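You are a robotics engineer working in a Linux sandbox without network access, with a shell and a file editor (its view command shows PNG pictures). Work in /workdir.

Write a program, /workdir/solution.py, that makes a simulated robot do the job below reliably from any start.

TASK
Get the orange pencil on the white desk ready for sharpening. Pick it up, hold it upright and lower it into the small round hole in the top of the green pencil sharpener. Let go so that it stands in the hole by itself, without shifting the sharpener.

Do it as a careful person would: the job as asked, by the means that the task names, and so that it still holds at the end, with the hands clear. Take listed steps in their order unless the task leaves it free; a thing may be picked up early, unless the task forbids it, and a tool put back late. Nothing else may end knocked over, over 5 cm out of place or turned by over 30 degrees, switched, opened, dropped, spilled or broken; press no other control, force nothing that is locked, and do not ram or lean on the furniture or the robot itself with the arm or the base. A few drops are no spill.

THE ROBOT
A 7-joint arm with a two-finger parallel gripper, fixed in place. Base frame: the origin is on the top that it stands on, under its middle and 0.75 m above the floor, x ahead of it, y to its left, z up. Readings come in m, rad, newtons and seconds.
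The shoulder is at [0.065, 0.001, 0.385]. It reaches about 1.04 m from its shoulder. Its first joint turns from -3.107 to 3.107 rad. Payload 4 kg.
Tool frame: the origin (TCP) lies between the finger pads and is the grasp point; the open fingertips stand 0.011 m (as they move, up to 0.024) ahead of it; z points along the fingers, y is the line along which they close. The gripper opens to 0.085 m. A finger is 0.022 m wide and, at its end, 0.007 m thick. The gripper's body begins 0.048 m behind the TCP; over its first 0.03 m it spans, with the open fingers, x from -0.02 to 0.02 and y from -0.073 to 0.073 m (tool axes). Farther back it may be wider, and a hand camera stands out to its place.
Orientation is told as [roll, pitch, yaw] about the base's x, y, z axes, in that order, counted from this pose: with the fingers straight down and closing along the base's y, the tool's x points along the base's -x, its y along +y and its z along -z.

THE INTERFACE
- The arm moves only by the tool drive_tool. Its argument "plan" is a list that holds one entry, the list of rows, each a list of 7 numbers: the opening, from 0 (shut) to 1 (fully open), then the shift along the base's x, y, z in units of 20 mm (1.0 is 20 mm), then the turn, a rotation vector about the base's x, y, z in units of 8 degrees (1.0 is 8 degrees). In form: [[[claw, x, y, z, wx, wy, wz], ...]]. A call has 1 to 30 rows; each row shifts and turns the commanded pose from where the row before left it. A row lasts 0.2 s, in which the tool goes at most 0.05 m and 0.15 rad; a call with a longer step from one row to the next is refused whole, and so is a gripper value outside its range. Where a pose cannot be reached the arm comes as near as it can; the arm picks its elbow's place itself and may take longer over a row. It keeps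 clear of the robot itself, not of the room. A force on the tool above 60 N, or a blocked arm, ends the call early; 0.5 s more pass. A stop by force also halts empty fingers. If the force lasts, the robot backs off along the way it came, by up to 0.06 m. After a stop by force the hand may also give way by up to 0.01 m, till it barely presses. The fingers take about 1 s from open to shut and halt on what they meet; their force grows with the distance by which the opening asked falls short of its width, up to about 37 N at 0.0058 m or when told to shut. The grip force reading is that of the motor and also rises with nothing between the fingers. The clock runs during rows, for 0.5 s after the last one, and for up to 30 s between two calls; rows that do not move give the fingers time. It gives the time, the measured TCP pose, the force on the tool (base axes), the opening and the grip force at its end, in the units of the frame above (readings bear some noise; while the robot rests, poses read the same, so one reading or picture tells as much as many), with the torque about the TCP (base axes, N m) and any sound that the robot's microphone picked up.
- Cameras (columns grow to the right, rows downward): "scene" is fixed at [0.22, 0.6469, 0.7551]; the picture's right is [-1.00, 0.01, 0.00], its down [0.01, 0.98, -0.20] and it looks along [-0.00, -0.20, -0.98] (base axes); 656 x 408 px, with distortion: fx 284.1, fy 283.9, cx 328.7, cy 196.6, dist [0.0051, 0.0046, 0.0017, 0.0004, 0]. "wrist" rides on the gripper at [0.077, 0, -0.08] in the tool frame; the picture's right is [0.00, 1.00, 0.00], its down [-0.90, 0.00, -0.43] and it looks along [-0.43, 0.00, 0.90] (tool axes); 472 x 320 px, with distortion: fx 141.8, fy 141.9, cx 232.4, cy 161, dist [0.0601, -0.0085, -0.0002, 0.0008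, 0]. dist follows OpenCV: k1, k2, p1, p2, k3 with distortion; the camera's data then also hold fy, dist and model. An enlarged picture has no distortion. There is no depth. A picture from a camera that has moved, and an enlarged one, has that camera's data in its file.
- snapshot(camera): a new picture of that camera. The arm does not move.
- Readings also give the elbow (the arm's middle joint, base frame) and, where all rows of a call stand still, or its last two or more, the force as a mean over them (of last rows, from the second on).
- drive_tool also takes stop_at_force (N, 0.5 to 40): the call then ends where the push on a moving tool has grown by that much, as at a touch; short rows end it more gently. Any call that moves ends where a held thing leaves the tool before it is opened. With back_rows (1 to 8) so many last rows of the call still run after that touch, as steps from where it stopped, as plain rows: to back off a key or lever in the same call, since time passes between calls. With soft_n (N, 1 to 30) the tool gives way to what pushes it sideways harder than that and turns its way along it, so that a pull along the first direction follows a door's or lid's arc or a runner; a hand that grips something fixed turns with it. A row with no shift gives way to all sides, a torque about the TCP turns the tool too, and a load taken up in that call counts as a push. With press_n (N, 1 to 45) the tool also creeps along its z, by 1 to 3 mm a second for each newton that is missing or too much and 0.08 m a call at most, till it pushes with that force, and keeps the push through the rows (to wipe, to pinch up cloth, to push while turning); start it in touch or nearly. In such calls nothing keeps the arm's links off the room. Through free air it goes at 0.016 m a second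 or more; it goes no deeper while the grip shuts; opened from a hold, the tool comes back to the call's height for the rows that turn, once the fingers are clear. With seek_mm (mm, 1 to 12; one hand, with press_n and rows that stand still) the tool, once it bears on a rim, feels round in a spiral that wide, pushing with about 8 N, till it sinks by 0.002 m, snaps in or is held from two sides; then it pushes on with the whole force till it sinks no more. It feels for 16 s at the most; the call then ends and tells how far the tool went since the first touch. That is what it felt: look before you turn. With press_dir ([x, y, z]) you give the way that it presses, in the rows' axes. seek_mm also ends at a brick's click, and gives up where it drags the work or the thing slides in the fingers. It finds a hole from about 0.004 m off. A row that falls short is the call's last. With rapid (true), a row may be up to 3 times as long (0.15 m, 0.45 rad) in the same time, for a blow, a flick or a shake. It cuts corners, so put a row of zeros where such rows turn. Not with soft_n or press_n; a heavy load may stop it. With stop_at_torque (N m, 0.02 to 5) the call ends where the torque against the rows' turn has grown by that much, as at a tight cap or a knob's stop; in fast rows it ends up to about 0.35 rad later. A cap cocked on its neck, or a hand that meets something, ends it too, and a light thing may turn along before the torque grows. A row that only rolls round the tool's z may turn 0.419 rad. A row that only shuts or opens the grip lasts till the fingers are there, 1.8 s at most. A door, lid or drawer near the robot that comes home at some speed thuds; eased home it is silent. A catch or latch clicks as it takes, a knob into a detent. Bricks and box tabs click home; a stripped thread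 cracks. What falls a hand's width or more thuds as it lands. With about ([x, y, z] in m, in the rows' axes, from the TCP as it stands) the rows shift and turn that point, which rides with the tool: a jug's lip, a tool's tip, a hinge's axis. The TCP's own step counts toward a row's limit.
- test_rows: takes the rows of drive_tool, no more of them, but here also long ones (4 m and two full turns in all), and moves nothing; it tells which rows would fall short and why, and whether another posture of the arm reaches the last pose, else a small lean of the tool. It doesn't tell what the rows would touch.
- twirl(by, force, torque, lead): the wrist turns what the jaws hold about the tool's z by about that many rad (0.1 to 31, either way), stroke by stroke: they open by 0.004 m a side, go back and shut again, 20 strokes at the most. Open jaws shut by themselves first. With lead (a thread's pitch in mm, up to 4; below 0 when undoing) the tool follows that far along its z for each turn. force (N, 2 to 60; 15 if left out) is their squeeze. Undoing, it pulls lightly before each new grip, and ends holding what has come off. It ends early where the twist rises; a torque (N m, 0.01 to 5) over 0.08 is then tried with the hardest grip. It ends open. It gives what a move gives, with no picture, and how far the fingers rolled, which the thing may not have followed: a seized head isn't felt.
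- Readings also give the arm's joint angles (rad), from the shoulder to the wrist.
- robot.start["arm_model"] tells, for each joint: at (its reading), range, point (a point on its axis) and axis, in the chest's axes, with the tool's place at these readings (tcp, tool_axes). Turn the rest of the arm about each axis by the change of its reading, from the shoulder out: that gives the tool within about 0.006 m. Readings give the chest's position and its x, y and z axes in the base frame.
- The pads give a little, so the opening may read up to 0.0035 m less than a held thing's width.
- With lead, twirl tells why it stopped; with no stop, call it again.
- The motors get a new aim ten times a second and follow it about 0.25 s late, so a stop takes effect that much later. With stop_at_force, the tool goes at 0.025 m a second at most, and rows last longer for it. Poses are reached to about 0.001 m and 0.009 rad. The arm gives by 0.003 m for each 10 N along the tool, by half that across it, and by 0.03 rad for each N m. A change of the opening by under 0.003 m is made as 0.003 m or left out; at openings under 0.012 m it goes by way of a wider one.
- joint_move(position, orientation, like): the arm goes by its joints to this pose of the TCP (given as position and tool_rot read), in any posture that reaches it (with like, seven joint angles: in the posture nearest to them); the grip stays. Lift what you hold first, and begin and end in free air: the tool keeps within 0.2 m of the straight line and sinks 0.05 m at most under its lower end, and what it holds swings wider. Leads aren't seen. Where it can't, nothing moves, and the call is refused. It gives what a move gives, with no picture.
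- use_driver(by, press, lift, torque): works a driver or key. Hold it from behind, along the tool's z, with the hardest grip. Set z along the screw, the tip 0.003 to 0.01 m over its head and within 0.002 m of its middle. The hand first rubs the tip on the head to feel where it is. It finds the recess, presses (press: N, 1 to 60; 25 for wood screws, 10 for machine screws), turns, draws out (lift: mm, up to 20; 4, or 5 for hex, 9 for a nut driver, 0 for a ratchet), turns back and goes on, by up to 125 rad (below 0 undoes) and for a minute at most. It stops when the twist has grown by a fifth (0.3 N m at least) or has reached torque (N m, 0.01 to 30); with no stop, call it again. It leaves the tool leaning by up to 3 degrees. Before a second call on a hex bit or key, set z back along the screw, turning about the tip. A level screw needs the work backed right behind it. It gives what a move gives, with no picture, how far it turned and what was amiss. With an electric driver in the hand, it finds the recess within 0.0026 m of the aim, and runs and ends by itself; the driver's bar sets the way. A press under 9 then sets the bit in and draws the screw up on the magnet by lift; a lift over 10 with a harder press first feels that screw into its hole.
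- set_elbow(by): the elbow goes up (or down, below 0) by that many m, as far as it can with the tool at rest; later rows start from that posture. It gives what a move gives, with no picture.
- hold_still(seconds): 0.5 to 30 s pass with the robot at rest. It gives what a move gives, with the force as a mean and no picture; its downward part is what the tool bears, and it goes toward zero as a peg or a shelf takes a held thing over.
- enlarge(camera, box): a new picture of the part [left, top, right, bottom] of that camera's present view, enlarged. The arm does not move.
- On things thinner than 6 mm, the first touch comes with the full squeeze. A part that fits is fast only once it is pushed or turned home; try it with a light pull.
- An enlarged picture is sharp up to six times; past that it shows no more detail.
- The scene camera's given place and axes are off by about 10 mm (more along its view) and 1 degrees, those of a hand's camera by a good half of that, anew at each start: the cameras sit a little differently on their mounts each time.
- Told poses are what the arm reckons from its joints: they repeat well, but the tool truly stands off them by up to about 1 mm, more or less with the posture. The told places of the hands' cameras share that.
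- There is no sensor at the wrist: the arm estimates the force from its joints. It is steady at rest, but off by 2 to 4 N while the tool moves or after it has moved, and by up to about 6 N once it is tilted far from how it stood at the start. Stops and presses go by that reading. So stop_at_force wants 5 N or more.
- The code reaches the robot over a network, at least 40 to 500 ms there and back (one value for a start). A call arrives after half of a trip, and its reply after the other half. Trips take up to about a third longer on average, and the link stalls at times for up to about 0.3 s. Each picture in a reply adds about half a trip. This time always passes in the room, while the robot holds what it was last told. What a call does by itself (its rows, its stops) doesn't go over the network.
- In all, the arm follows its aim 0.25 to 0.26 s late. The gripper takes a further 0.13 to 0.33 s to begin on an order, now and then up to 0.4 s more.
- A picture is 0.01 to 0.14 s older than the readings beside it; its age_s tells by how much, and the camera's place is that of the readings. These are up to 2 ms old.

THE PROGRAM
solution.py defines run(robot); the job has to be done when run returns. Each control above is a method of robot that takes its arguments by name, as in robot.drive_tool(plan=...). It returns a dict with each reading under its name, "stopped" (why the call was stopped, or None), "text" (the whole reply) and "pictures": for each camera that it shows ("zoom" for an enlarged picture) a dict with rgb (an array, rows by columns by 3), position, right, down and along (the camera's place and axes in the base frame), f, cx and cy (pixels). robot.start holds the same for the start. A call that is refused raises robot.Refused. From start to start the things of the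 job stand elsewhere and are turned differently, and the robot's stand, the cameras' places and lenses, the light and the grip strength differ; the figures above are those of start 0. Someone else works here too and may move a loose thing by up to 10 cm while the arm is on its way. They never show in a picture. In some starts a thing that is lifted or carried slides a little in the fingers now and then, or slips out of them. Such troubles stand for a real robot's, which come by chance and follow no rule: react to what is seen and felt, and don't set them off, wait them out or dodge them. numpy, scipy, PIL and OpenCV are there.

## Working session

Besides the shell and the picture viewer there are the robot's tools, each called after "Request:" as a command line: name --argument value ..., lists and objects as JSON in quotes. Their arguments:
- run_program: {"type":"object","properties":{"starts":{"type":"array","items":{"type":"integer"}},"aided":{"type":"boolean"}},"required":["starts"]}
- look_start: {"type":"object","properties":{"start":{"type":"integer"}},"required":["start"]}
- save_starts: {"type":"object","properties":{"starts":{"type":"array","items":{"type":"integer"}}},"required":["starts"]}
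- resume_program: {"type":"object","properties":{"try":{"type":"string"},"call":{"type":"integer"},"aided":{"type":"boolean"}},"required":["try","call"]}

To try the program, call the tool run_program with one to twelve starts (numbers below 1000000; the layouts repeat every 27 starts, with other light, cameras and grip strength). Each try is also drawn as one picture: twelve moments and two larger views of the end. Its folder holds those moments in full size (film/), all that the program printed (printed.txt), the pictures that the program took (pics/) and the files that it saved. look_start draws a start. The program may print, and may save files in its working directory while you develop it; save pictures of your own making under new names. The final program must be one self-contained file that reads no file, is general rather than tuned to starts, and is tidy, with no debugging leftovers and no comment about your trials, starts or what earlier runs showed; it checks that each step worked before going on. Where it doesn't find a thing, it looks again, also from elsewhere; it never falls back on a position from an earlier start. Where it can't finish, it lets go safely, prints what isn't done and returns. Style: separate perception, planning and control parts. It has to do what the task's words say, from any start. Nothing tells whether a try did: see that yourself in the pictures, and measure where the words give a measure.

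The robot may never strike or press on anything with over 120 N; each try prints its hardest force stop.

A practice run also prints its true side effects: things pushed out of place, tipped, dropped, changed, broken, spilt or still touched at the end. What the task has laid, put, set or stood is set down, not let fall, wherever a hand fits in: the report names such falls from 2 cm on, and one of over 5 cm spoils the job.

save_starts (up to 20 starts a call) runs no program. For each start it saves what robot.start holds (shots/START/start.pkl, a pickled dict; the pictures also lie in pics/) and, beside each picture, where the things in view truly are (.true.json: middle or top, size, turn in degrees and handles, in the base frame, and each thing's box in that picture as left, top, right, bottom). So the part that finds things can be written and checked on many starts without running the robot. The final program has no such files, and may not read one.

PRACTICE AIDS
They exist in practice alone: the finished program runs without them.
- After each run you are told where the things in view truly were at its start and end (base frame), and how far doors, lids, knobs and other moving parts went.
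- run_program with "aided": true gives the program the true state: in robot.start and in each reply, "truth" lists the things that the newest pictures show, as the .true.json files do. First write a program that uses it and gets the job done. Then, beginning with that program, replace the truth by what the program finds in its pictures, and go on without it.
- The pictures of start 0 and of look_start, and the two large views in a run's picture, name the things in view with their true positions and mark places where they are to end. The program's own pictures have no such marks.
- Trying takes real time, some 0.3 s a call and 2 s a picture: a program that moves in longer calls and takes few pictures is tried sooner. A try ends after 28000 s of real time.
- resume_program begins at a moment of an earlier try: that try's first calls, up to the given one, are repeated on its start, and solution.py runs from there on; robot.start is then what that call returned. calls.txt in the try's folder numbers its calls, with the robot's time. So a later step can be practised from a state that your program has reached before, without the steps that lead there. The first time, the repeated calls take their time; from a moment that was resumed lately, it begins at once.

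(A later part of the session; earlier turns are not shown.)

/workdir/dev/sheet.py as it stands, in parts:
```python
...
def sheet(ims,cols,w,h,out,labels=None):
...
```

View /workdir/dev/scene0.png

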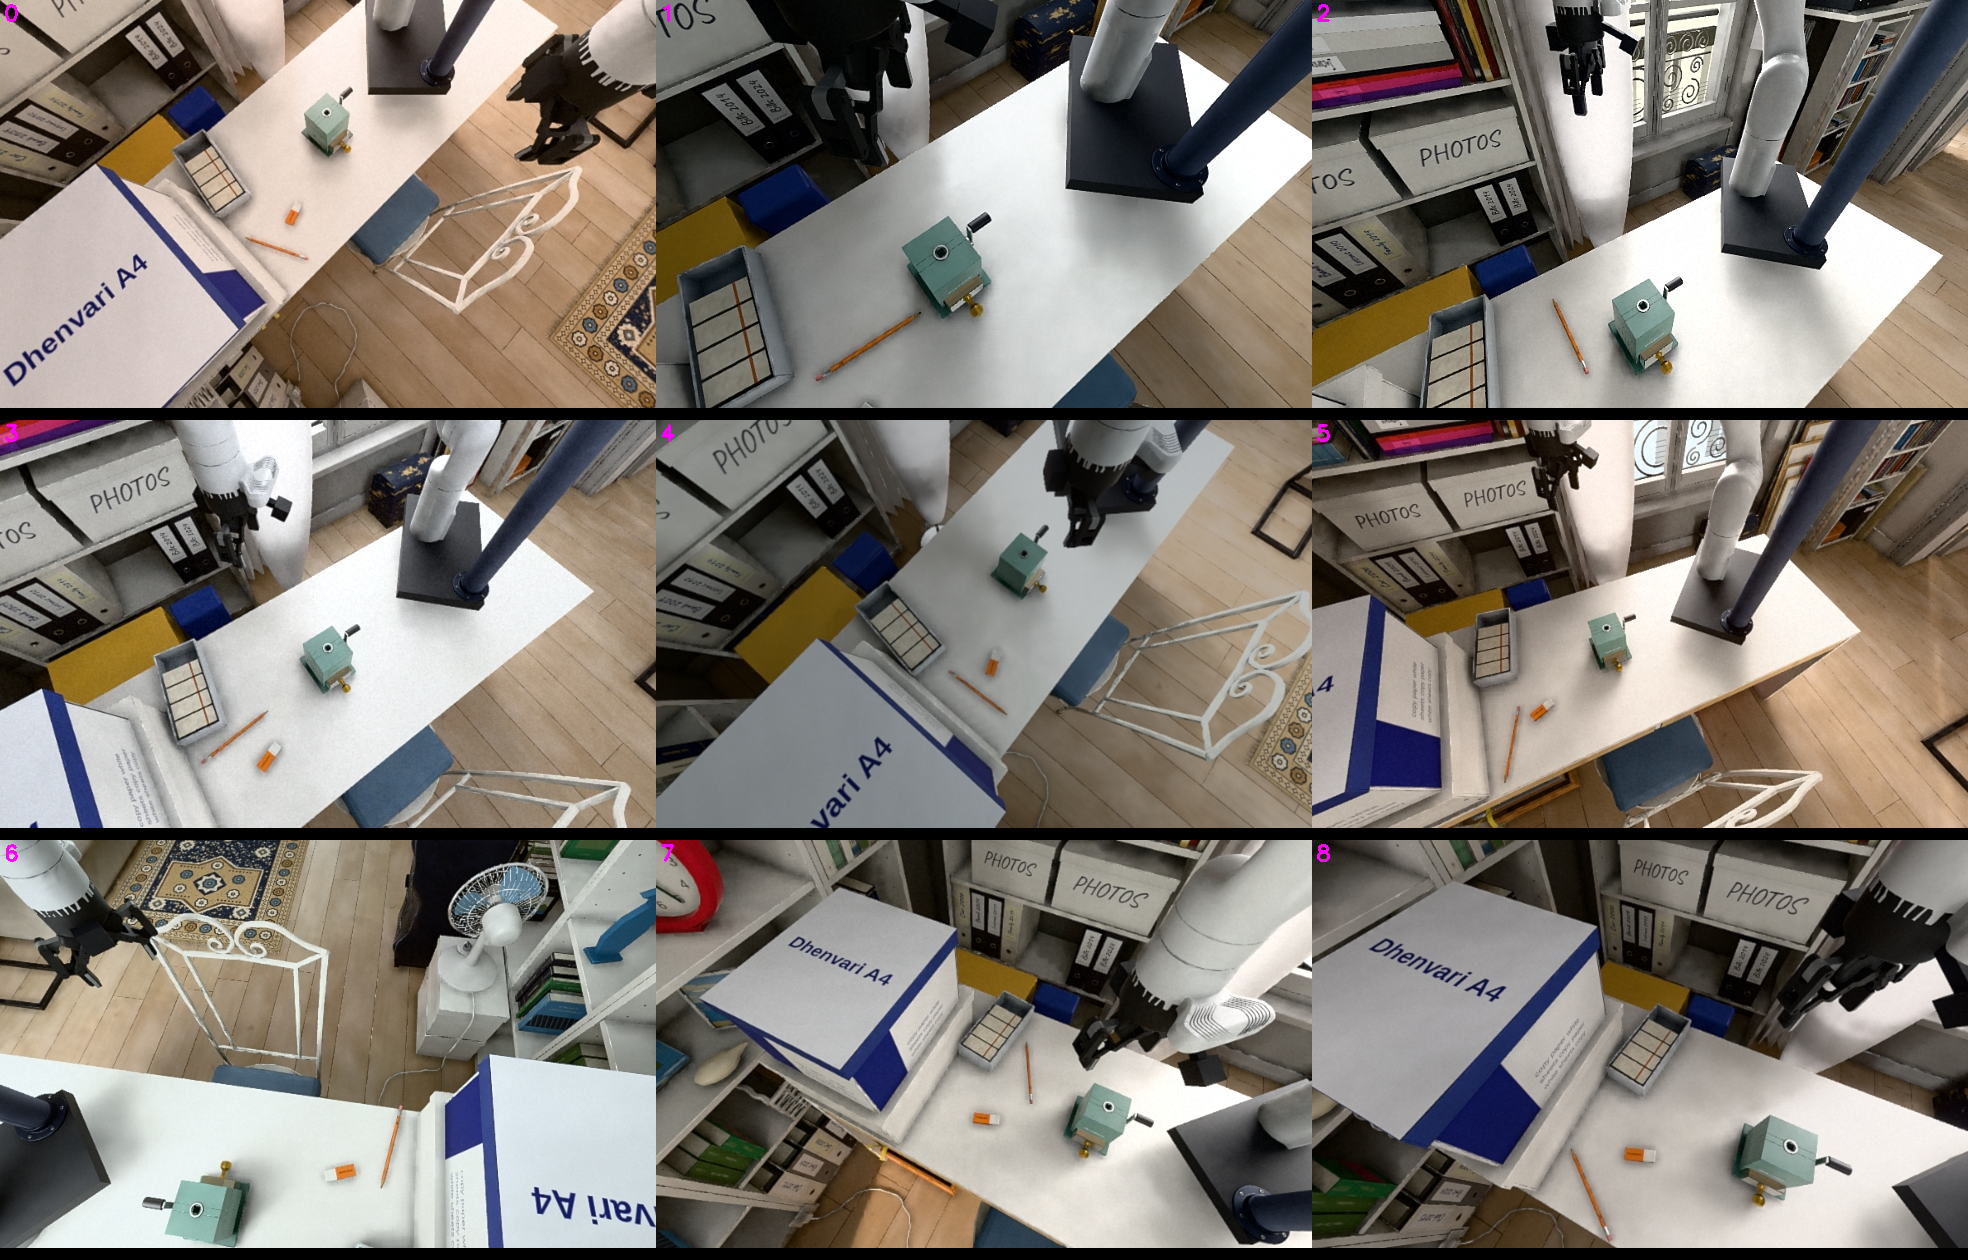

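View /workdir/dev/scene1.png

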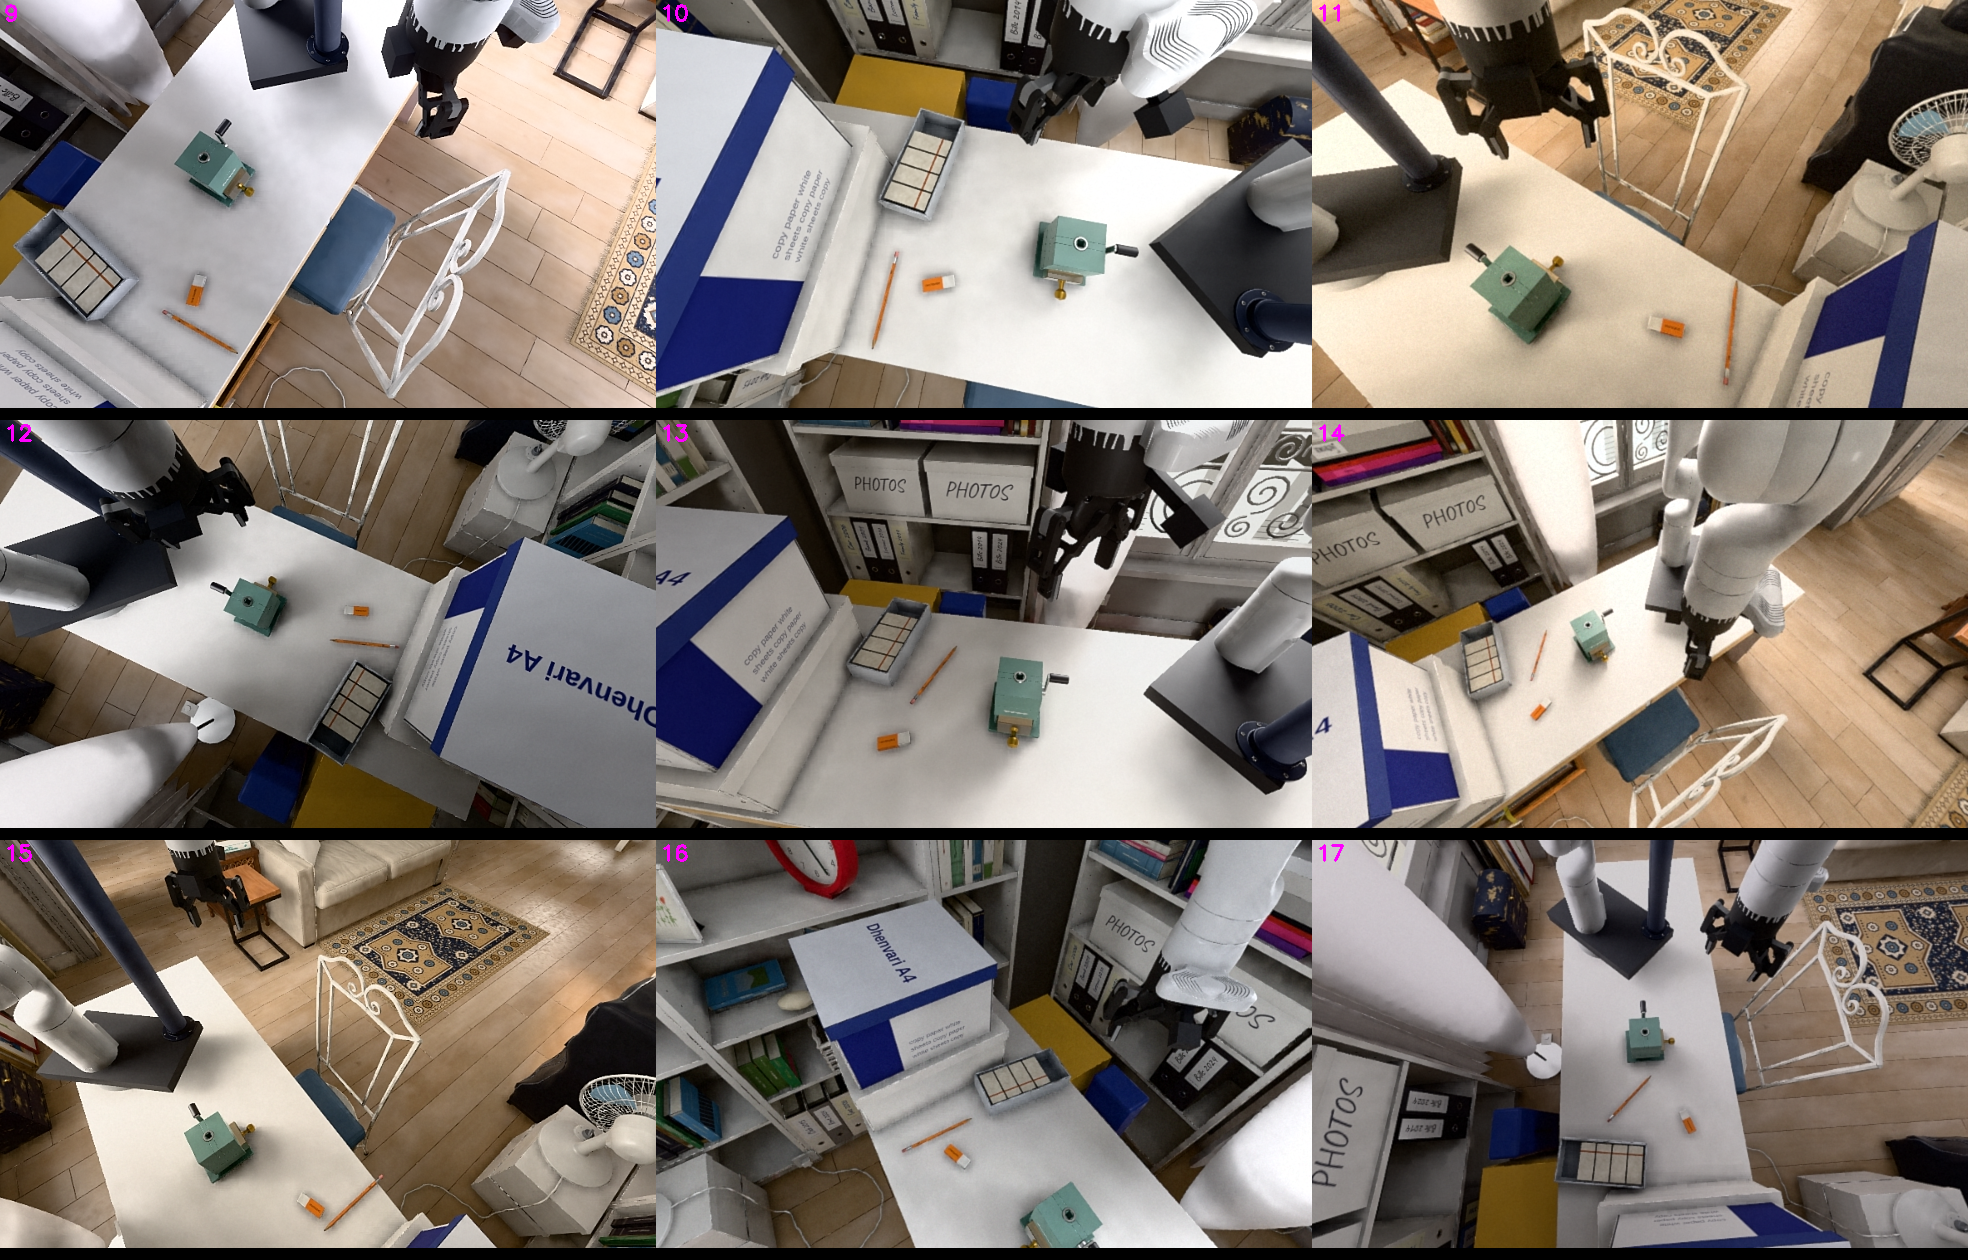

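View /workdir/dev/scene2.png

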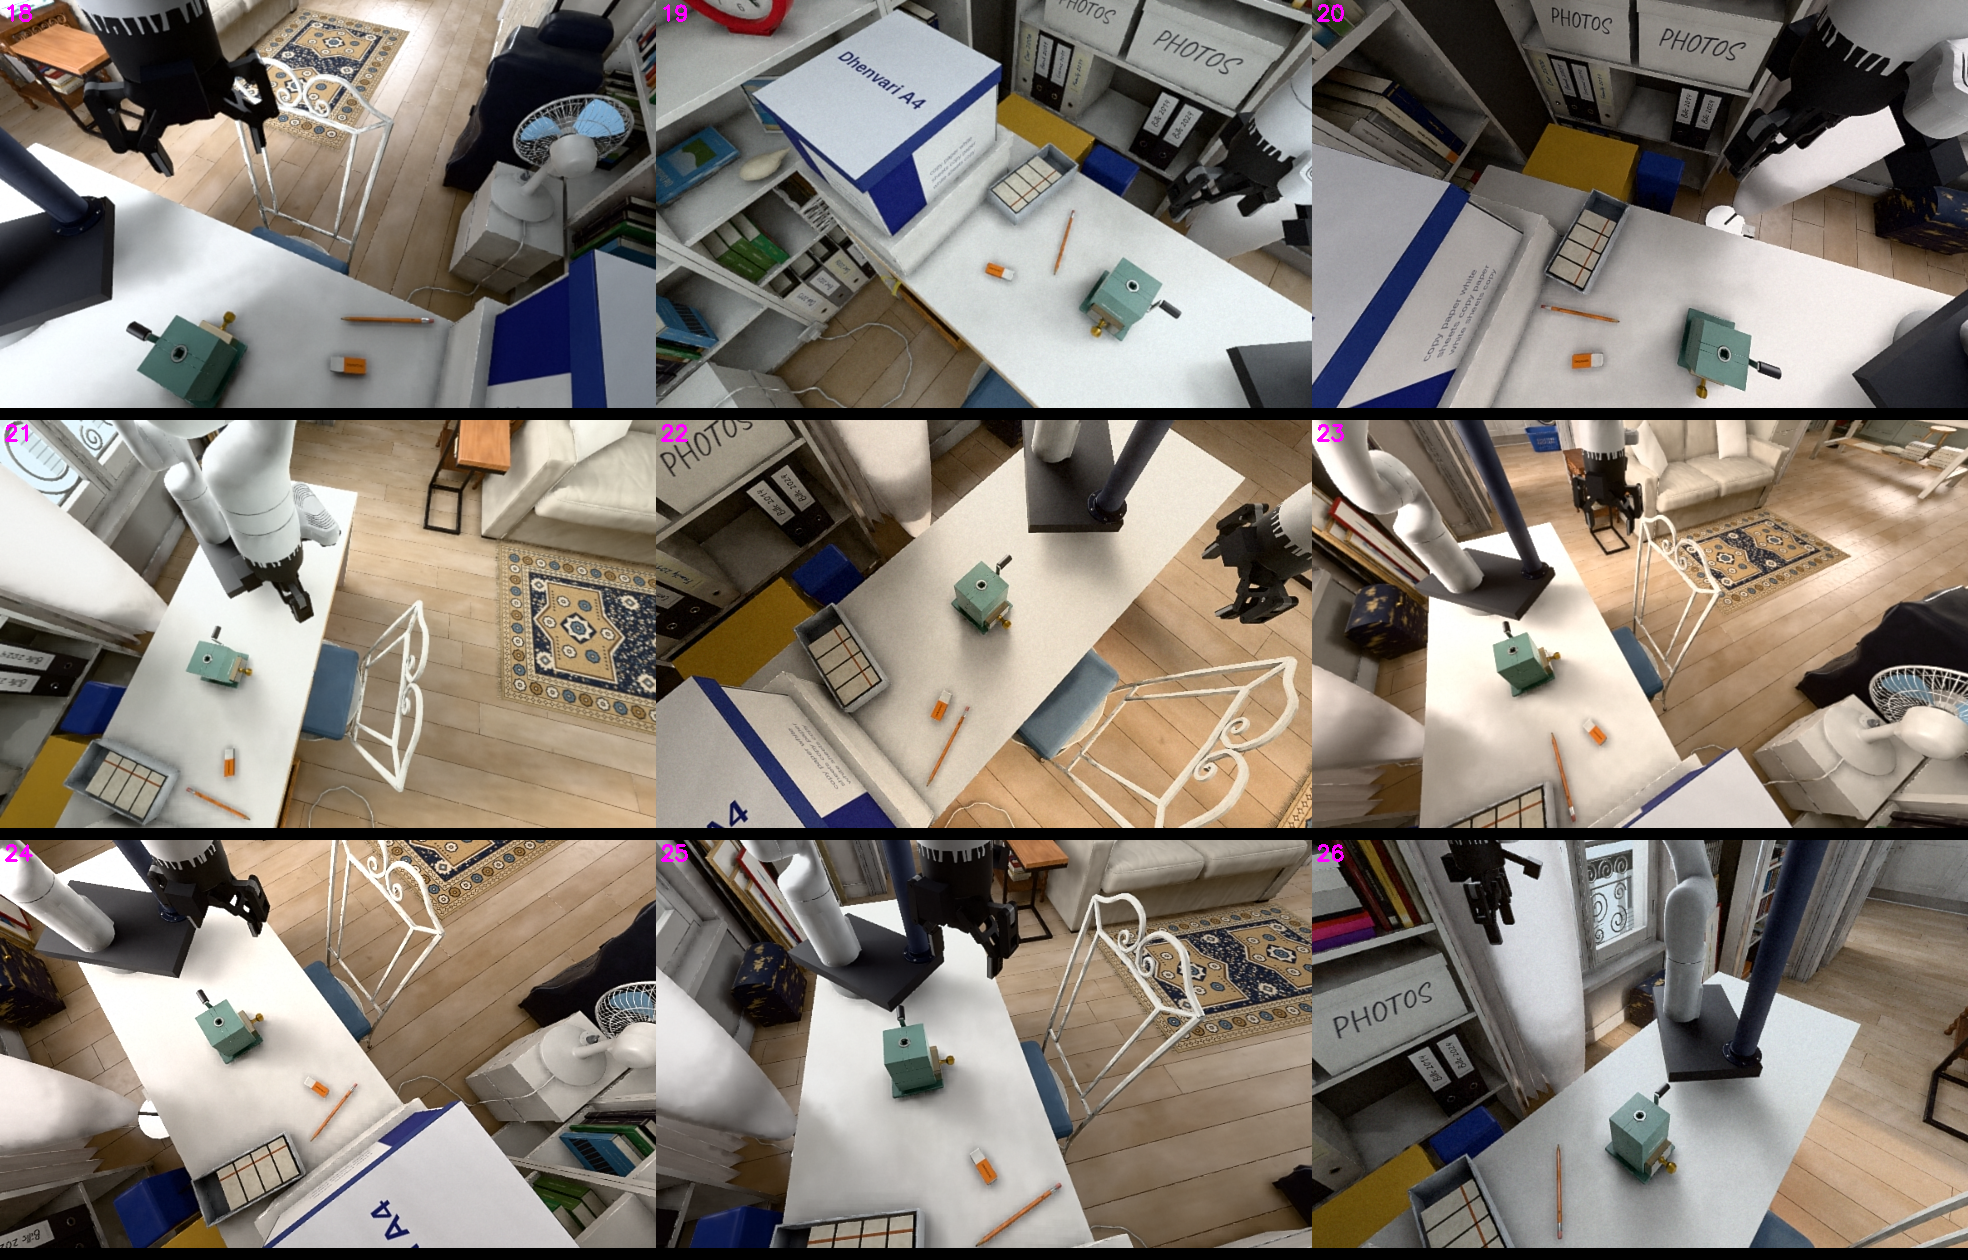

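View /workdir/dev/wrist0.png

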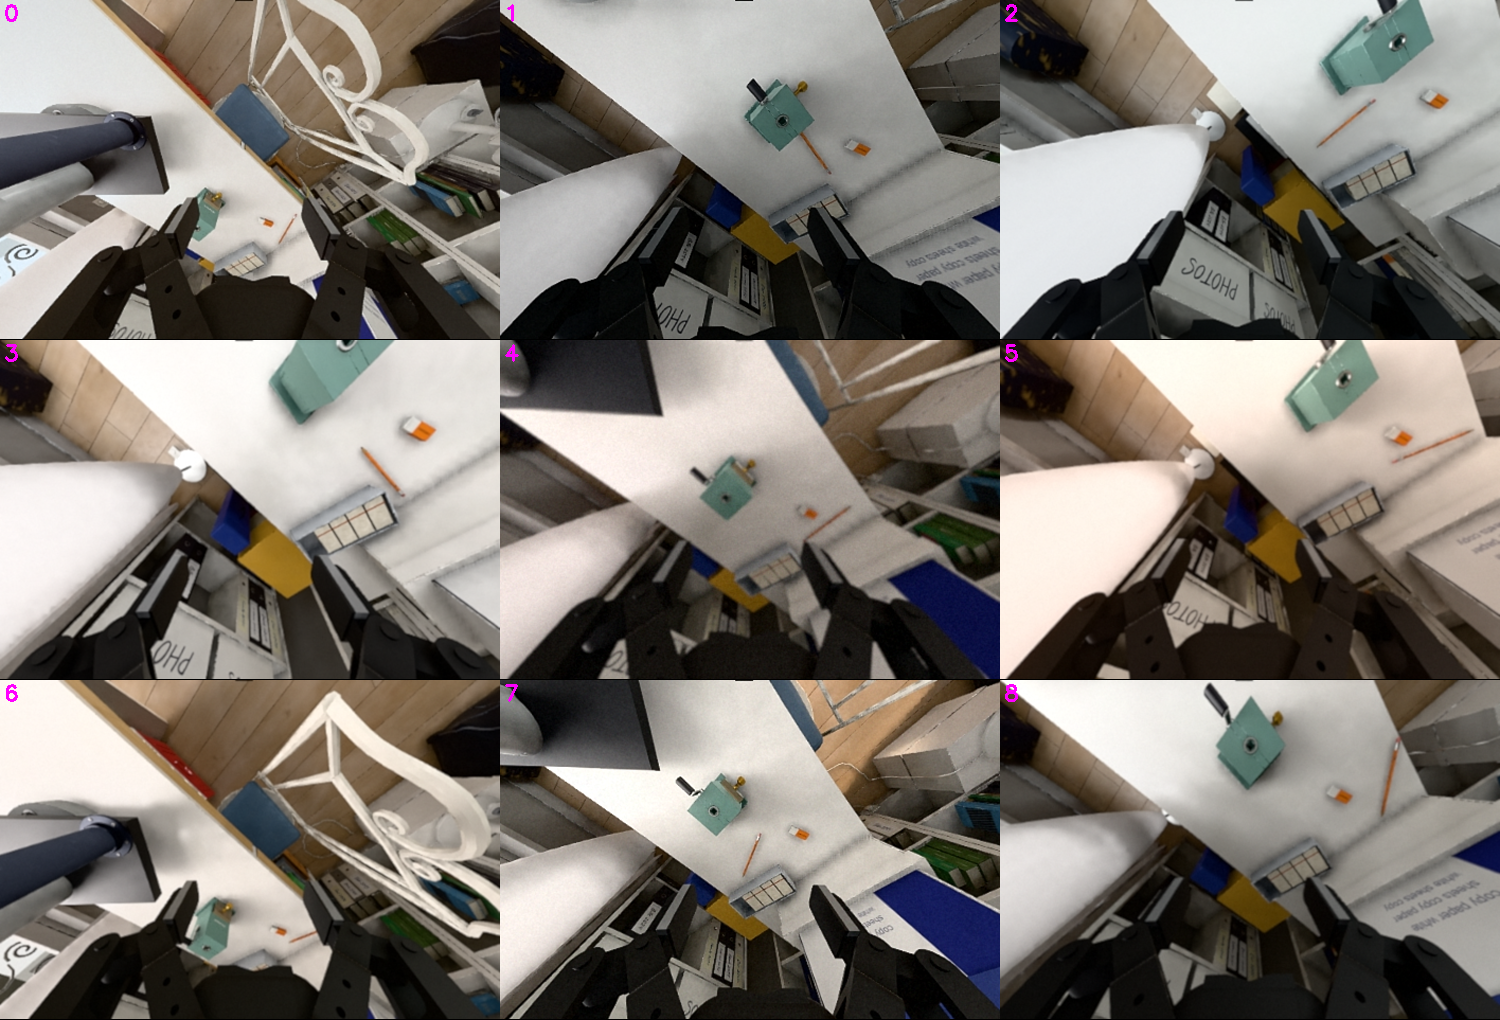

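```bash
cd /workdir && cat > dev/lay.py <<'E'
import json,numpy as np
names={}
for i in range(27):
    T={}
    for c in ('scene','wrist'):
        for t in json.load(open(f'shots/{i}/pics/000_{c}.true.json'))['things']:
            T[t['name']]=t
    h=np.array(T['sharpener hole']['top']);p=T['pencil']
    u=np.array([1,1])/2**.5;v=np.array([-1,1])/2**.5
    d=np.array(p['centre'][:2])-h[:2]
    print(i,'hole',h,'uv',np.round([h[:2]@u,h[:2]@v],3),'pencil',p['centre'],'rel uv',np.round([d@u,d@v],3),'yaw',p['yaw'],'rel',(p['yaw']-45+180)%360-180,p['size'])
    for n,t in T.items():
        if 'centre' in t and n!='pencil':
            d=np.array(t['centre'][:2])-h[:2]
            names.setdefault(n,set()).add((round(d@u,2),round(d@v,2),str(t.get('size')),t.get('yaw'),str(t.get('foot_top_z'))))
for n,s in names.items(): print(n,[tuple(map(str,x)) for x in s])
E
python3 dev/lay.py
```

```text
0 hole [0.23  0.301 0.085] uv [0.375 0.05 ] pencil [0.359, 0.621, 0.004] rel uv [0.317 0.135] yaw -18.0 rel -63.0 [0.172, 0.008, 0.008]
1 hole [0.301 0.371 0.085] uv [0.475 0.049] pencil [0.402, 0.496, 0.004] rel uv [0.16  0.017] yaw -140.0 rel 175.0 [0.172, 0.008, 0.008]
2 hole [0.265 0.407 0.085] uv [0.475 0.1  ] pencil [0.412, 0.435, 0.004] rel uv [ 0.124 -0.084] yaw -44.0 rel -89.0 [0.172, 0.008, 0.008]
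3 hole [0.265 0.407 0.085] uv [0.475 0.1  ] pencil [0.44, 0.609, 0.004] rel uv [0.267 0.019] yaw -130.0 rel -175.0 [0.172, 0.008, 0.008]
4 hole [0.265 0.336 0.085] uv [0.425 0.05 ] pencil [0.399, 0.63, 0.004] rel uv [0.303 0.113] yaw 138.0 rel 93.0 [0.172, 0.008, 0.008]
5 hole [0.265 0.336 0.085] uv [0.425 0.05 ] pencil [0.381, 0.658, 0.004] rel uv [0.31  0.146] yaw 115.0 rel 70.0 [0.172, 0.008, 0.008]
6 hole [0.265 0.336 0.085] uv [0.425 0.05 ] pencil [0.374, 0.687, 0.004] rel uv [0.325 0.171] yaw -55.0 rel -100.0 [0.172, 0.008, 0.008]
7 hole [0.194 0.336 0.085] uv [0.375 0.1  ] pencil [0.367, 0.421, 0.004] rel uv [ 0.182 -0.062] yaw -19.0 rel -64.0 [0.172, 0.008, 0.008]
8 hole [0.23  0.371 0.085] uv [0.425 0.1  ] pencil [0.29, 0.711, 0.004] rel uv [0.283 0.198] yaw 11.0 rel -34.0 [0.172, 0.008, 0.008]
9 hole [0.23  0.371 0.085] uv [0.425 0.1  ] pencil [0.324, 0.682, 0.004] rel uv [0.286 0.153] yaw 140.0 rel 95.0 [0.172, 0.008, 0.008]
10 hole [0.194 0.336 0.085] uv [0.375 0.1  ] pencil [0.319, 0.661, 0.004] rel uv [0.318 0.141] yaw 136.0 rel 91.0 [0.172, 0.008, 0.008]
11 hole [0.194 0.336 0.085] uv [0.375 0.1  ] pencil [0.307, 0.676, 0.004] rel uv [0.32  0.161] yaw 154.0 rel 109.0 [0.172, 0.008, 0.008]
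12 hole [0.23  0.371 0.085] uv [0.425 0.1  ] pencil [0.404, 0.591, 0.004] rel uv [0.279 0.033] yaw -116.0 rel -161.0 [0.172, 0.008, 0.008]
13 hole [0.265 0.407 0.085] uv [0.475 0.1  ] pencil [0.44, 0.495, 0.004] rel uv [ 0.186 -0.062] yaw -66.0 rel -111.0 [0.172, 0.008, 0.008]
14 hole [0.265 0.336 0.085] uv [0.425 0.05 ] pencil [0.426, 0.409, 0.004] rel uv [ 0.165 -0.062] yaw -84.0 rel -129.0 [0.172, 0.008, 0.008]
15 hole [0.23  0.371 0.085] uv [0.425 0.1  ] pencil [0.298, 0.699, 0.004] rel uv [0.28  0.184] yaw -45.0 rel -90.0 [0.172, 0.008, 0.008]
16 hole [0.23  0.371 0.085] uv [0.425 0.1  ] pencil [0.356, 0.661, 0.004] rel uv [0.294 0.116] yaw -48.0 rel -93.0 [0.172, 0.008, 0.008]
17 hole [0.23  0.371 0.085] uv [0.425 0.1  ] pencil [0.375, 0.441, 0.004] rel uv [ 0.152 -0.053] yaw 177.0 rel 132.0 [0.172, 0.008, 0.008]
18 hole [0.265 0.336 0.085] uv [0.425 0.05 ] pencil [0.31, 0.665, 0.004] rel uv [0.264 0.201] yaw -112.0 rel -157.0 [0.172, 0.008, 0.008]
19 hole [0.23  0.371 0.085] uv [0.425 0.1  ] pencil [0.383, 0.442, 0.004] rel uv [ 0.158 -0.058] yaw 154.0 rel 109.0 [0.172, 0.008, 0.008]
20 hole [0.265 0.407 0.085] uv [0.475 0.1  ] pencil [0.44, 0.619, 0.004] rel uv [0.274 0.026] yaw -128.0 rel -173.0 [0.172, 0.008, 0.008]
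21 hole [0.23  0.371 0.085] uv [0.425 0.1  ] pencil [0.379, 0.666, 0.004] rel uv [0.314 0.103] yaw 127.0 rel 82.0 [0.172, 0.008, 0.008]
22 hole [0.23  0.371 0.085] uv [0.425 0.1  ] pencil [0.301, 0.679, 0.004] rel uv [0.268 0.168] yaw 62.0 rel 17.0 [0.172, 0.008, 0.008]
23 hole [0.23  0.301 0.085] uv [0.375 0.05 ] pencil [0.411, 0.495, 0.004] rel uv [0.265 0.009] yaw -135.0 rel -180.0 [0.172, 0.008, 0.008]
24 hole [0.23  0.371 0.085] uv [0.425 0.1  ] pencil [0.368, 0.653, 0.004] rel uv [0.297 0.102] yaw -29.0 rel -74.0 [0.172, 0.008, 0.008]
25 hole [0.194 0.336 0.085] uv [0.375 0.1  ] pencil [0.312, 0.659, 0.004] rel uv [0.312 0.145] yaw -28.0 rel -73.0 [0.172, 0.008, 0.008]
26 hole [0.194 0.336 0.085] uv [0.375 0.1  ] pencil [0.354, 0.4, 0.004] rel uv [ 0.158 -0.068] yaw -82.0 rel -127.0 [0.172, 0.008, 0.008]
sharpener crank [('-0.06', '0.0', 'None', 'None', 'None')]
pencil sharpener [('0.0', '0.0', '[0.1, 0.11, 0.125]', '-135.0', '[0.0, 0.125]')]
shavings drawer [('0.0', '0.04', 'None', 'None', 'None')]
eraser [('0.23', '0.1', '[0.062, 0.022, 0.012]', '-115.0', '[0.0, 0.012]'), ('0.22', '0.1', '[0.062, 0.022, 0.012]', '-115.0', '[0.0, 0.012]')]
paper floor lamp [('-0.2', '-0.55', '[0.247, 0.28, 1.71]', '-45.0', '[-0.75, 0.96]'), ('-0.19', '-0.55', '[0.247, 0.28, 1.71]', '-45.0', '[-0.75, 0.96]')]
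banded card bundle [('0.32', '-0.05', '[0.084, 0.036, 0.042]', '-143.0', '[0.004, 0.046]'), ('0.31', '-0.09', '[0.084, 0.036, 0.042]', '-143.0', '[0.004, 0.046]')]
card tray [('0.31', '-0.13', '[0.1, 0.22, 0.05]', '-143.0', '[0.0, 0.05]'), ('0.3', '-0.13', '[0.1, 0.22, 0.05]', '-143.0', '[0.0, 0.05]')]
book [('0.09', '-0.77', '[0.014, 0.137, 0.203]', '-135.0', '[0.31, 0.513]')]
```

```bash
cd /workdir
cat > dev/common.py <<'E'
import numpy as np, pickle, cv2
from scipy.spatial.transform import Rotation as Rot
R0=np.diag([-1.,1,-1])
def Rof(r): return Rot.from_euler('xyz',r['tool_rot']).as_matrix()@R0
class A:
    def __init__(s,robot):
        s.r=robot; s.last=robot.start; s.grip=1.0; s.log=[]
    @property
    def p(s): return np.array(s.last['position'])
    @property
    def R(s): return Rof(s.last)
    def rows(s,p,R,step=0.04,ang=0.13):
        d=np.array(p)-s.p; w=Rot.from_matrix(R@s.R.T).as_rotvec()
        n=int(max(1,np.ceil(np.linalg.norm(d)/step),np.ceil(np.linalg.norm(w)/ang)))
        return [[float(s.grip),*map(float,d/n/0.02),*map(float,np.degrees(w)/n/8)]]*n
    def go(s,p,R=None,step=0.04,**k):
        R=s.R if R is None else R
        s.last=s.r.drive_tool(plan=[s.rows(p,R,step)],**k)
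        print('go',np.round(p,4),'err',np.round(s.p-p,4),np.round(Rot.from_matrix(R@s.R.T).as_rotvec(),4),s.last['stopped'],s.last['force'],s.last['joint angles'],list(s.last['pictures']),s.last['time'])
        return s.last
    def setgrip(s,g,n=1):
        s.grip=g; s.last=s.r.drive_tool(plan=[[[g,0,0,0,0,0,0]]*n]); print('grip',s.last['grip_width'],s.last['finger_force'],s.last['force'])
    def keep(s,name,r=None):
        s.log.append((name,r or s.last,{k:v for k,v in s.last.items() if k!='pictures'})); pickle.dump(s.log,open('log.pkl','wb'))
    def zoom(s,cam,pic,P,half,name):
        c=proj(pic,P); h,w=pic['rgb'].shape[:2]
        b=[int(max(0,c[0]-half)),int(max(0,c[1]-half)),int(min(w,c[0]+half)),int(min(h,c[1]+half))]
        try:
            r=s.r.enlarge(camera=cam,box=b)
        except s.r.Refused as e:
            print('refused',b,e); return
        z=r['pictures']['zoom']; print(name,b,{k:(v if k!='rgb' else v.shape) for k,v in z.items()})
        s.keep(name,r); return z
def proj(pic,P):
    M=np.array([pic['right'],pic['down'],pic['along']]); q=M@(np.array(P)-pic['position'])
    K=np.array([[pic['f'],0,pic['cx']],[0,pic.get('fy',pic['f']),pic['cy']],[0,0,1]])
    return cv2.projectPoints(q[None],np.zeros(3),np.zeros(3),K,np.array(pic.get('dist',np.zeros(5)),float))[0].ravel()
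def truth(r,n):
    for t in r.get('truth',[]):
        if t['name']==n: return t
def yawR(a): return Rot.from_euler('z',a,degrees=True).as_matrix()@R0
E
cat dev/common.py > solution.py; cat >> solution.py <<'E'
def run(robot):
    a=A(robot); print(robot.start['truth'])
    h=np.array(truth(robot.start,'sharpener hole')['top']); h[2]=0.125
    pc=truth(robot.start,'pencil'); c=np.array(pc['centre'])
    a.keep('start',robot.start)
    sc=robot.start['pictures']['scene']
    a.zoom('scene',sc,h,30,'s_hole'); a.zoom('scene',sc,c,50,'s_pencil')
    u=np.array([1,1,0])/2**.5; v=np.array([-1,1,0])/2**.5
    r=a.go(h+[0,0,0.15]+0.06*u,yawR(45)); print(r['text']); a.keep('w1')
    w=r['pictures'].get('wrist') or robot.snapshot(camera='wrist')['pictures']['wrist']
    a.zoom('wrist',w,h,30,'w_hole')
    r=a.go(h+[0,0,0.15]+0.22*u+0.12*v,yawR(45)); a.keep('w2',robot.snapshot(camera='wrist'))
    r=a.go(h+[0,0,0.15]+0.22*u-0.05*v,yawR(45)); a.keep('w3',robot.snapshot(camera='wrist'))
    a.setgrip(0.3)
    r=a.go(h+[0,0,0.0]+0.25*u+0.12*v,yawR(-18)); s=robot.snapshot(camera='wrist'); print(s['text']); a.keep('w4',s)
    a.zoom('wrist',s['pictures']['wrist'],c,80,'w_pencil')
    a.keep('s4',robot.snapshot(camera='scene'))
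    a.go(h+[0,0,0.2]+0.15*u,yawR(135))
    R=Rot.from_rotvec(u*np.radians(70)).as_matrix()@yawR(135)
    a.go(h+[0,0,0.12]+0.15*u-0.05*v,R); a.keep('w5',robot.snapshot(camera='wrist')); a.keep('s5',robot.snapshot(camera='scene'))
E
```

```text
(no output)
```

Request:
run_program --starts '[0]' --aided true

```text
start 0: the program ran to its end; ended at 18 s after 18 calls; force stops 0; side effects: none; picture: runs/003_start0/film.png
truly, at the start (base frame, m): pencil middle [0.359, 0.621, 0.004], turned -18.0 degrees; sharpener hole top [0.23, 0.301, 0.085], turned 45.0 degrees; sharpener crank middle [0.188, 0.259, 0.122], turned to 0.0 degrees (shut 0.0, open 360.0)
truly, at the end (base frame, m): pencil middle [0.359, 0.621, 0.004], turned -18.0 degrees; sharpener hole top [0.23, 0.301, 0.085], turned 45.0 degrees; pencil sharpener middle [0.23, 0.301, 0.063], turned -135.0 degrees; sharpener crank middle [0.188, 0.259, 0.122], turned to 0.0 degrees (shut 0.0, open 360.0); eraser middle [0.318, 0.53, 0.006], turned -115.0 degrees; shavings drawer middle [0.204, 0.326, 0.028], slid to 0.0 (shut 0.0, open 0.052); banded card bundle middle [0.488, 0.49, 0.025], turned -143.0 degrees; banded card bundle middle [0.512, 0.458, 0.025], turned -143.0 degrees; banded card bundle middle [0.536, 0.426, 0.025], turned -143.0 degrees; card tray middle [0.537, 0.424, 0.025], turned -143.0 degrees; banded card bundle middle [0.56, 0.394, 0.025], turned -143.0 degrees; paper carton middle [0.548, 0.718, 0.258], turned -135.0 degrees; paper carton lid middle [0.548, 0.718, 0.342], turned -135.0 degrees; studded box lid middle [0.56, 0.716, 0.142], turned -135.0 degrees; studded box middle [0.56, 0.716, 0.078], turned -135.0 degrees
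truly, parts that move: sharpener crank turns from 0 (shut) to 360 (open) degrees: 0 at the start, 0 to 0 on the way, 0 at the end; shavings drawer slides from 0 (shut) to 52 (open) mm: 0 at the start, 0 to 0 on the way, 0 at the end; desk left drawer slides from 0 (shut) to 320 (open) mm: 0 at the start, 0 to 0 on the way, 0 at the end
1]), 'right': array([-1.    ,  0.0069,  0.    ]), 'down': array([ 0.0068,  0.9789, -0.2042]), 'along': array([-0.0014, -0.2042, -0.9789]), 'f': 1944.6, 'cx': 367.1, 'cy': 799.2, 'age_s': 0.038, 'rgb': (412, 656, 3)}
s_pencil [225, 196, 325, 296] {'position': array([0.22  , 0.6469, 0.7551]), 'right': array([-1.    ,  0.0069,  0.    ]), 'down': array([ 0.0068,  0.9789, -0.2042]), 'along': array([-0.0014, -0.2042, -0.9789]), 'f': 1171.0, 'cx': 549.2, 'cy': 2.6, 'age_s': 0.042, 'rgb': (412, 656, 3)}
go [0.2724 0.3434 0.275 ] err [-0.      0.0004  0.0001] [ 0.0007 -0.0049 -0.0016] None [-1.6, -0.1, -0.4] [0.913, 0.386, -0.131, 1.843, 0.058, 0.922, 2.859] [] 2.9
time: 2.9
position: [0.2724, 0.3438, 0.2751]
tool_rot: [0.003, 0.004, 0.787]
force: [-1.6, -0.1, -0.4]
torque: [0.02, -0.16, -0.05]
grip_width: 0.0853
finger_force: 0.1
joint angles: [0.913, 0.386, -0.131, 1.843, 0.058, 0.922, 2.859]
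elbow: [0.1599, 0.121, 0.775]
joints allow a turn about the tool's z of: [6.283, -1.396]
chest position: [0.0, 0.0001, 0.3849]
chest axes: [[1.0, -0.0001, 0.0], [0.0001, 1.0, 0.0], [0.0, 0.0, 1.0]]
w_hole [201, 75, 261, 135] {'position': array([0.2172, 0.2901, 0.3557]), 'right': array([-0.7072,  0.707 ,  0.0017]), 'down': array([0.6392, 0.6383, 0.429 ]), 'along': array([ 0.3022,  0.3045, -0.9033]), 'f': 774.9, 'cx': 243.6, 'cy': 460.0, 'age_s': 0.05, 'rgb': (319, 472, 3)}
go [0.3007 0.5414 0.275 ] err [-0.0005  0.0006  0.0004] [0.0035 0.0064 0.0004] None [0.5, -0.8, -0.6] [1.103, 0.782, -0.108, 1.114, 0.086, 1.251, 2.719] [] 4.9
go [0.4209 0.4212 0.275 ] err [-0.0002 -0.0012  0.0005] [-0.0099 -0.0057 -0.0006] None [1.4, -0.2, -0.1] [0.737, 0.695, -0.215, 1.299, 0.14, 1.159, 2.971] [] 6.7
grip 0.0252 0.0 [0.6, 0.1, -0.5]
go [0.3219 0.5626 0.125 ] err [ 0.0004 -0.0001 -0.0007] [0.0079 0.0016 0.0019] None [0.2, -1.3, -0.2] [1.171, 1.021, 0.082, 1.126, -0.079, 1.005, 1.74] [] 11.2
taken
w_pencil [195, 80, 355, 240] {'position': array([0.248 , 0.5875, 0.2051]), 'right': array([ 0.3086,  0.9512, -0.0028]), 'down': array([ 0.8577, -0.277 ,  0.4332]), 'along': array([ 0.4114, -0.1361, -0.9013]), 'f': 288.8, 'cx': 153.7, 'cy': 161.3, 'age_s': 0.02, 'rgb': (319, 472, 3)}
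go [0.3361 0.4071 0.325 ] err [-0.0024  0.0278 -0.0351] [0.     0.     0.4892] None [0.0, -0.2, 0.6] [0.478, 1.431, -2.037, 1.417, 1.494, 2.051, 3.063] [] 16.5
go [0.3714 0.3717 0.245 ] err [-0.0364  0.0576  0.0423] [1.0166 0.6026 0.4187] None [0.1, -0.3, 0.1] [0.447, 1.47, -2.093, 1.464, 1.508, 2.047, 3.058] [] 17.3
```

```bash
cd /workdir && ls runs/003_start0 runs/003_start0/pics runs/003_start0/film; cat runs/003_start0/calls.txt | cut -c1-150; cat > dev/t1.py <<'E'
import pickle,sys
sys.path.insert(0,'dev')
from sheet import sheet
L=pickle.load(open('runs/003_start0/log.pkl','rb'))
ims=[];lab=[];seen={}
for n,r,st in L[1:]:
    for c,p in r['pictures'].items(): ims.append(p['rgb']);lab.append(n)
    for t in r.get('truth',[]): seen[t['name']]=t
for t in seen.values(): print(t)
sheet(ims[:9],3,656,420,'dev/o.png',lab)
E
python3 dev/t1.py
```

```text
runs/003_start0:
calls.txt
film
film.png
log.pkl
pics
printed.txt
solution.py

runs/003_start0/film:
00_0s.png
01_5s.png
02_5s.png
03_11s.png
04_11s.png
05_12s.png
06_12s.png
07_17s.png
08_17s.png
09_18s.png
10_18s.png
11_18s.png

runs/003_start0/pics:
000_scene.json
000_scene.png
000_wrist.json
000_wrist.png
001_zoom.json
001_zoom.png
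002_zoom.json
002_zoom.png
004_wrist.json
004_wrist.png
005_zoom.json
005_zoom.png
007_wrist.json
007_wrist.png
010_wrist.json
010_wrist.png
014_wrist.json
014_wrist.png
015_zoom.json
015_zoom.png
016_scene.json
016_scene.png
020_wrist.json
020_wrist.png
021_scene.json
021_scene.png
1 0.1 s enlarge
2 0.2 s enlarge
3 2.9 s drive_tool
4 3.0 s snapshot
5 3.1 s enlarge
6 4.9 s drive_tool
7 5.0 s snapshot
8 6.7 s drive_tool
9 6.8 s snapshot
10 8.7 s drive_tool
11 11.2 s drive_tool
12 11.3 s snapshot
13 11.5 s enlarge
14 11.7 s snapshot
15 16.5 s drive_tool
16 17.3 s drive_tool
17 17.4 s snapshot
18 17.6 s snapshot
{'name': 'pencil', 'centre': [0.359, 0.621, 0.004], 'size': [0.172, 0.008, 0.008], 'yaw': -18.0, 'tilt': 0, 'foot_top_z': [0.0, 0.008]}
{'name': 'sharpener hole', 'top': [0.23, 0.301, 0.085], 'size': [0.011, 0.011], 'yaw': 45.0}
{'name': 'sharpener crank', 'centre': [0.188, 0.259, 0.122], 'handles': [[0.182, 0.252, 0.135]], 'moves': 'turns', 'axis': [-0.71, -0.71, 0.0], 'pivot': [0.201, 0.272, 0.09], 'now': 0.0, 'shut_open': [0.0, 360.0]}
{'name': 'pencil sharpener', 'centre': [0.23, 0.301, 0.063], 'size': [0.1, 0.11, 0.125], 'yaw': -135.0, 'tilt': 0, 'foot_top_z': [0.0, 0.125]}
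{'name': 'shavings drawer', 'centre': [0.204, 0.326, 0.028], 'handles': [[0.173, 0.357, 0.03]], 'moves': 'slides', 'axis': [-0.71, 0.71, 0.0], 'now': 0.0, 'shut_open': [0.0, 0.052]}
{'name': 'eraser', 'centre': [0.318, 0.53, 0.006], 'size': [0.062, 0.022, 0.012], 'yaw': -115.0, 'tilt': 0, 'foot_top_z': [0.0, 0.012]}
{'name': 'banded card bundle', 'centre': [0.56, 0.394, 0.025], 'size': [0.084, 0.036, 0.042], 'yaw': -143.0, 'tilt': 0, 'foot_top_z': [0.004, 0.046]}
{'name': 'card tray', 'centre': [0.537, 0.424, 0.025], 'size': [0.1, 0.22, 0.05], 'yaw': -143.0, 'tilt': 0, 'foot_top_z': [0.0, 0.05]}
{'name': 'desk left drawer', 'centre': [0.376, 0.571, -0.079], 'handles': [[0.268, 0.678, -0.105]], 'moves': 'slides', 'axis': [-0.71, 0.71, 0.0], 'now': 0.0, 'shut_open': [0.0, 0.32]}
{'name': 'paper carton', 'centre': [0.548, 0.718, 0.258], 'size': [0.262, 0.312, 0.196], 'yaw': -135.0, 'tilt': 0, 'foot_top_z': [0.16, 0.356]}
{'name': 'paper carton lid', 'centre': [0.548, 0.718, 0.342], 'size': [0.27, 0.32, 0.035], 'yaw': -135.0, 'tilt': 0, 'foot_top_z': [0.324, 0.359]}
{'name': 'studded box lid', 'centre': [0.56, 0.716, 0.142], 'size': [0.31, 0.37, 0.035], 'yaw': -135.0, 'tilt': 0, 'foot_top_z': [0.125, 0.16]}
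{'name': 'studded box', 'centre': [0.56, 0.716, 0.078], 'size': [0.302, 0.362, 0.156], 'yaw': -135.0, 'tilt': 0, 'foot_top_z': [0.0, 0.157]}
```

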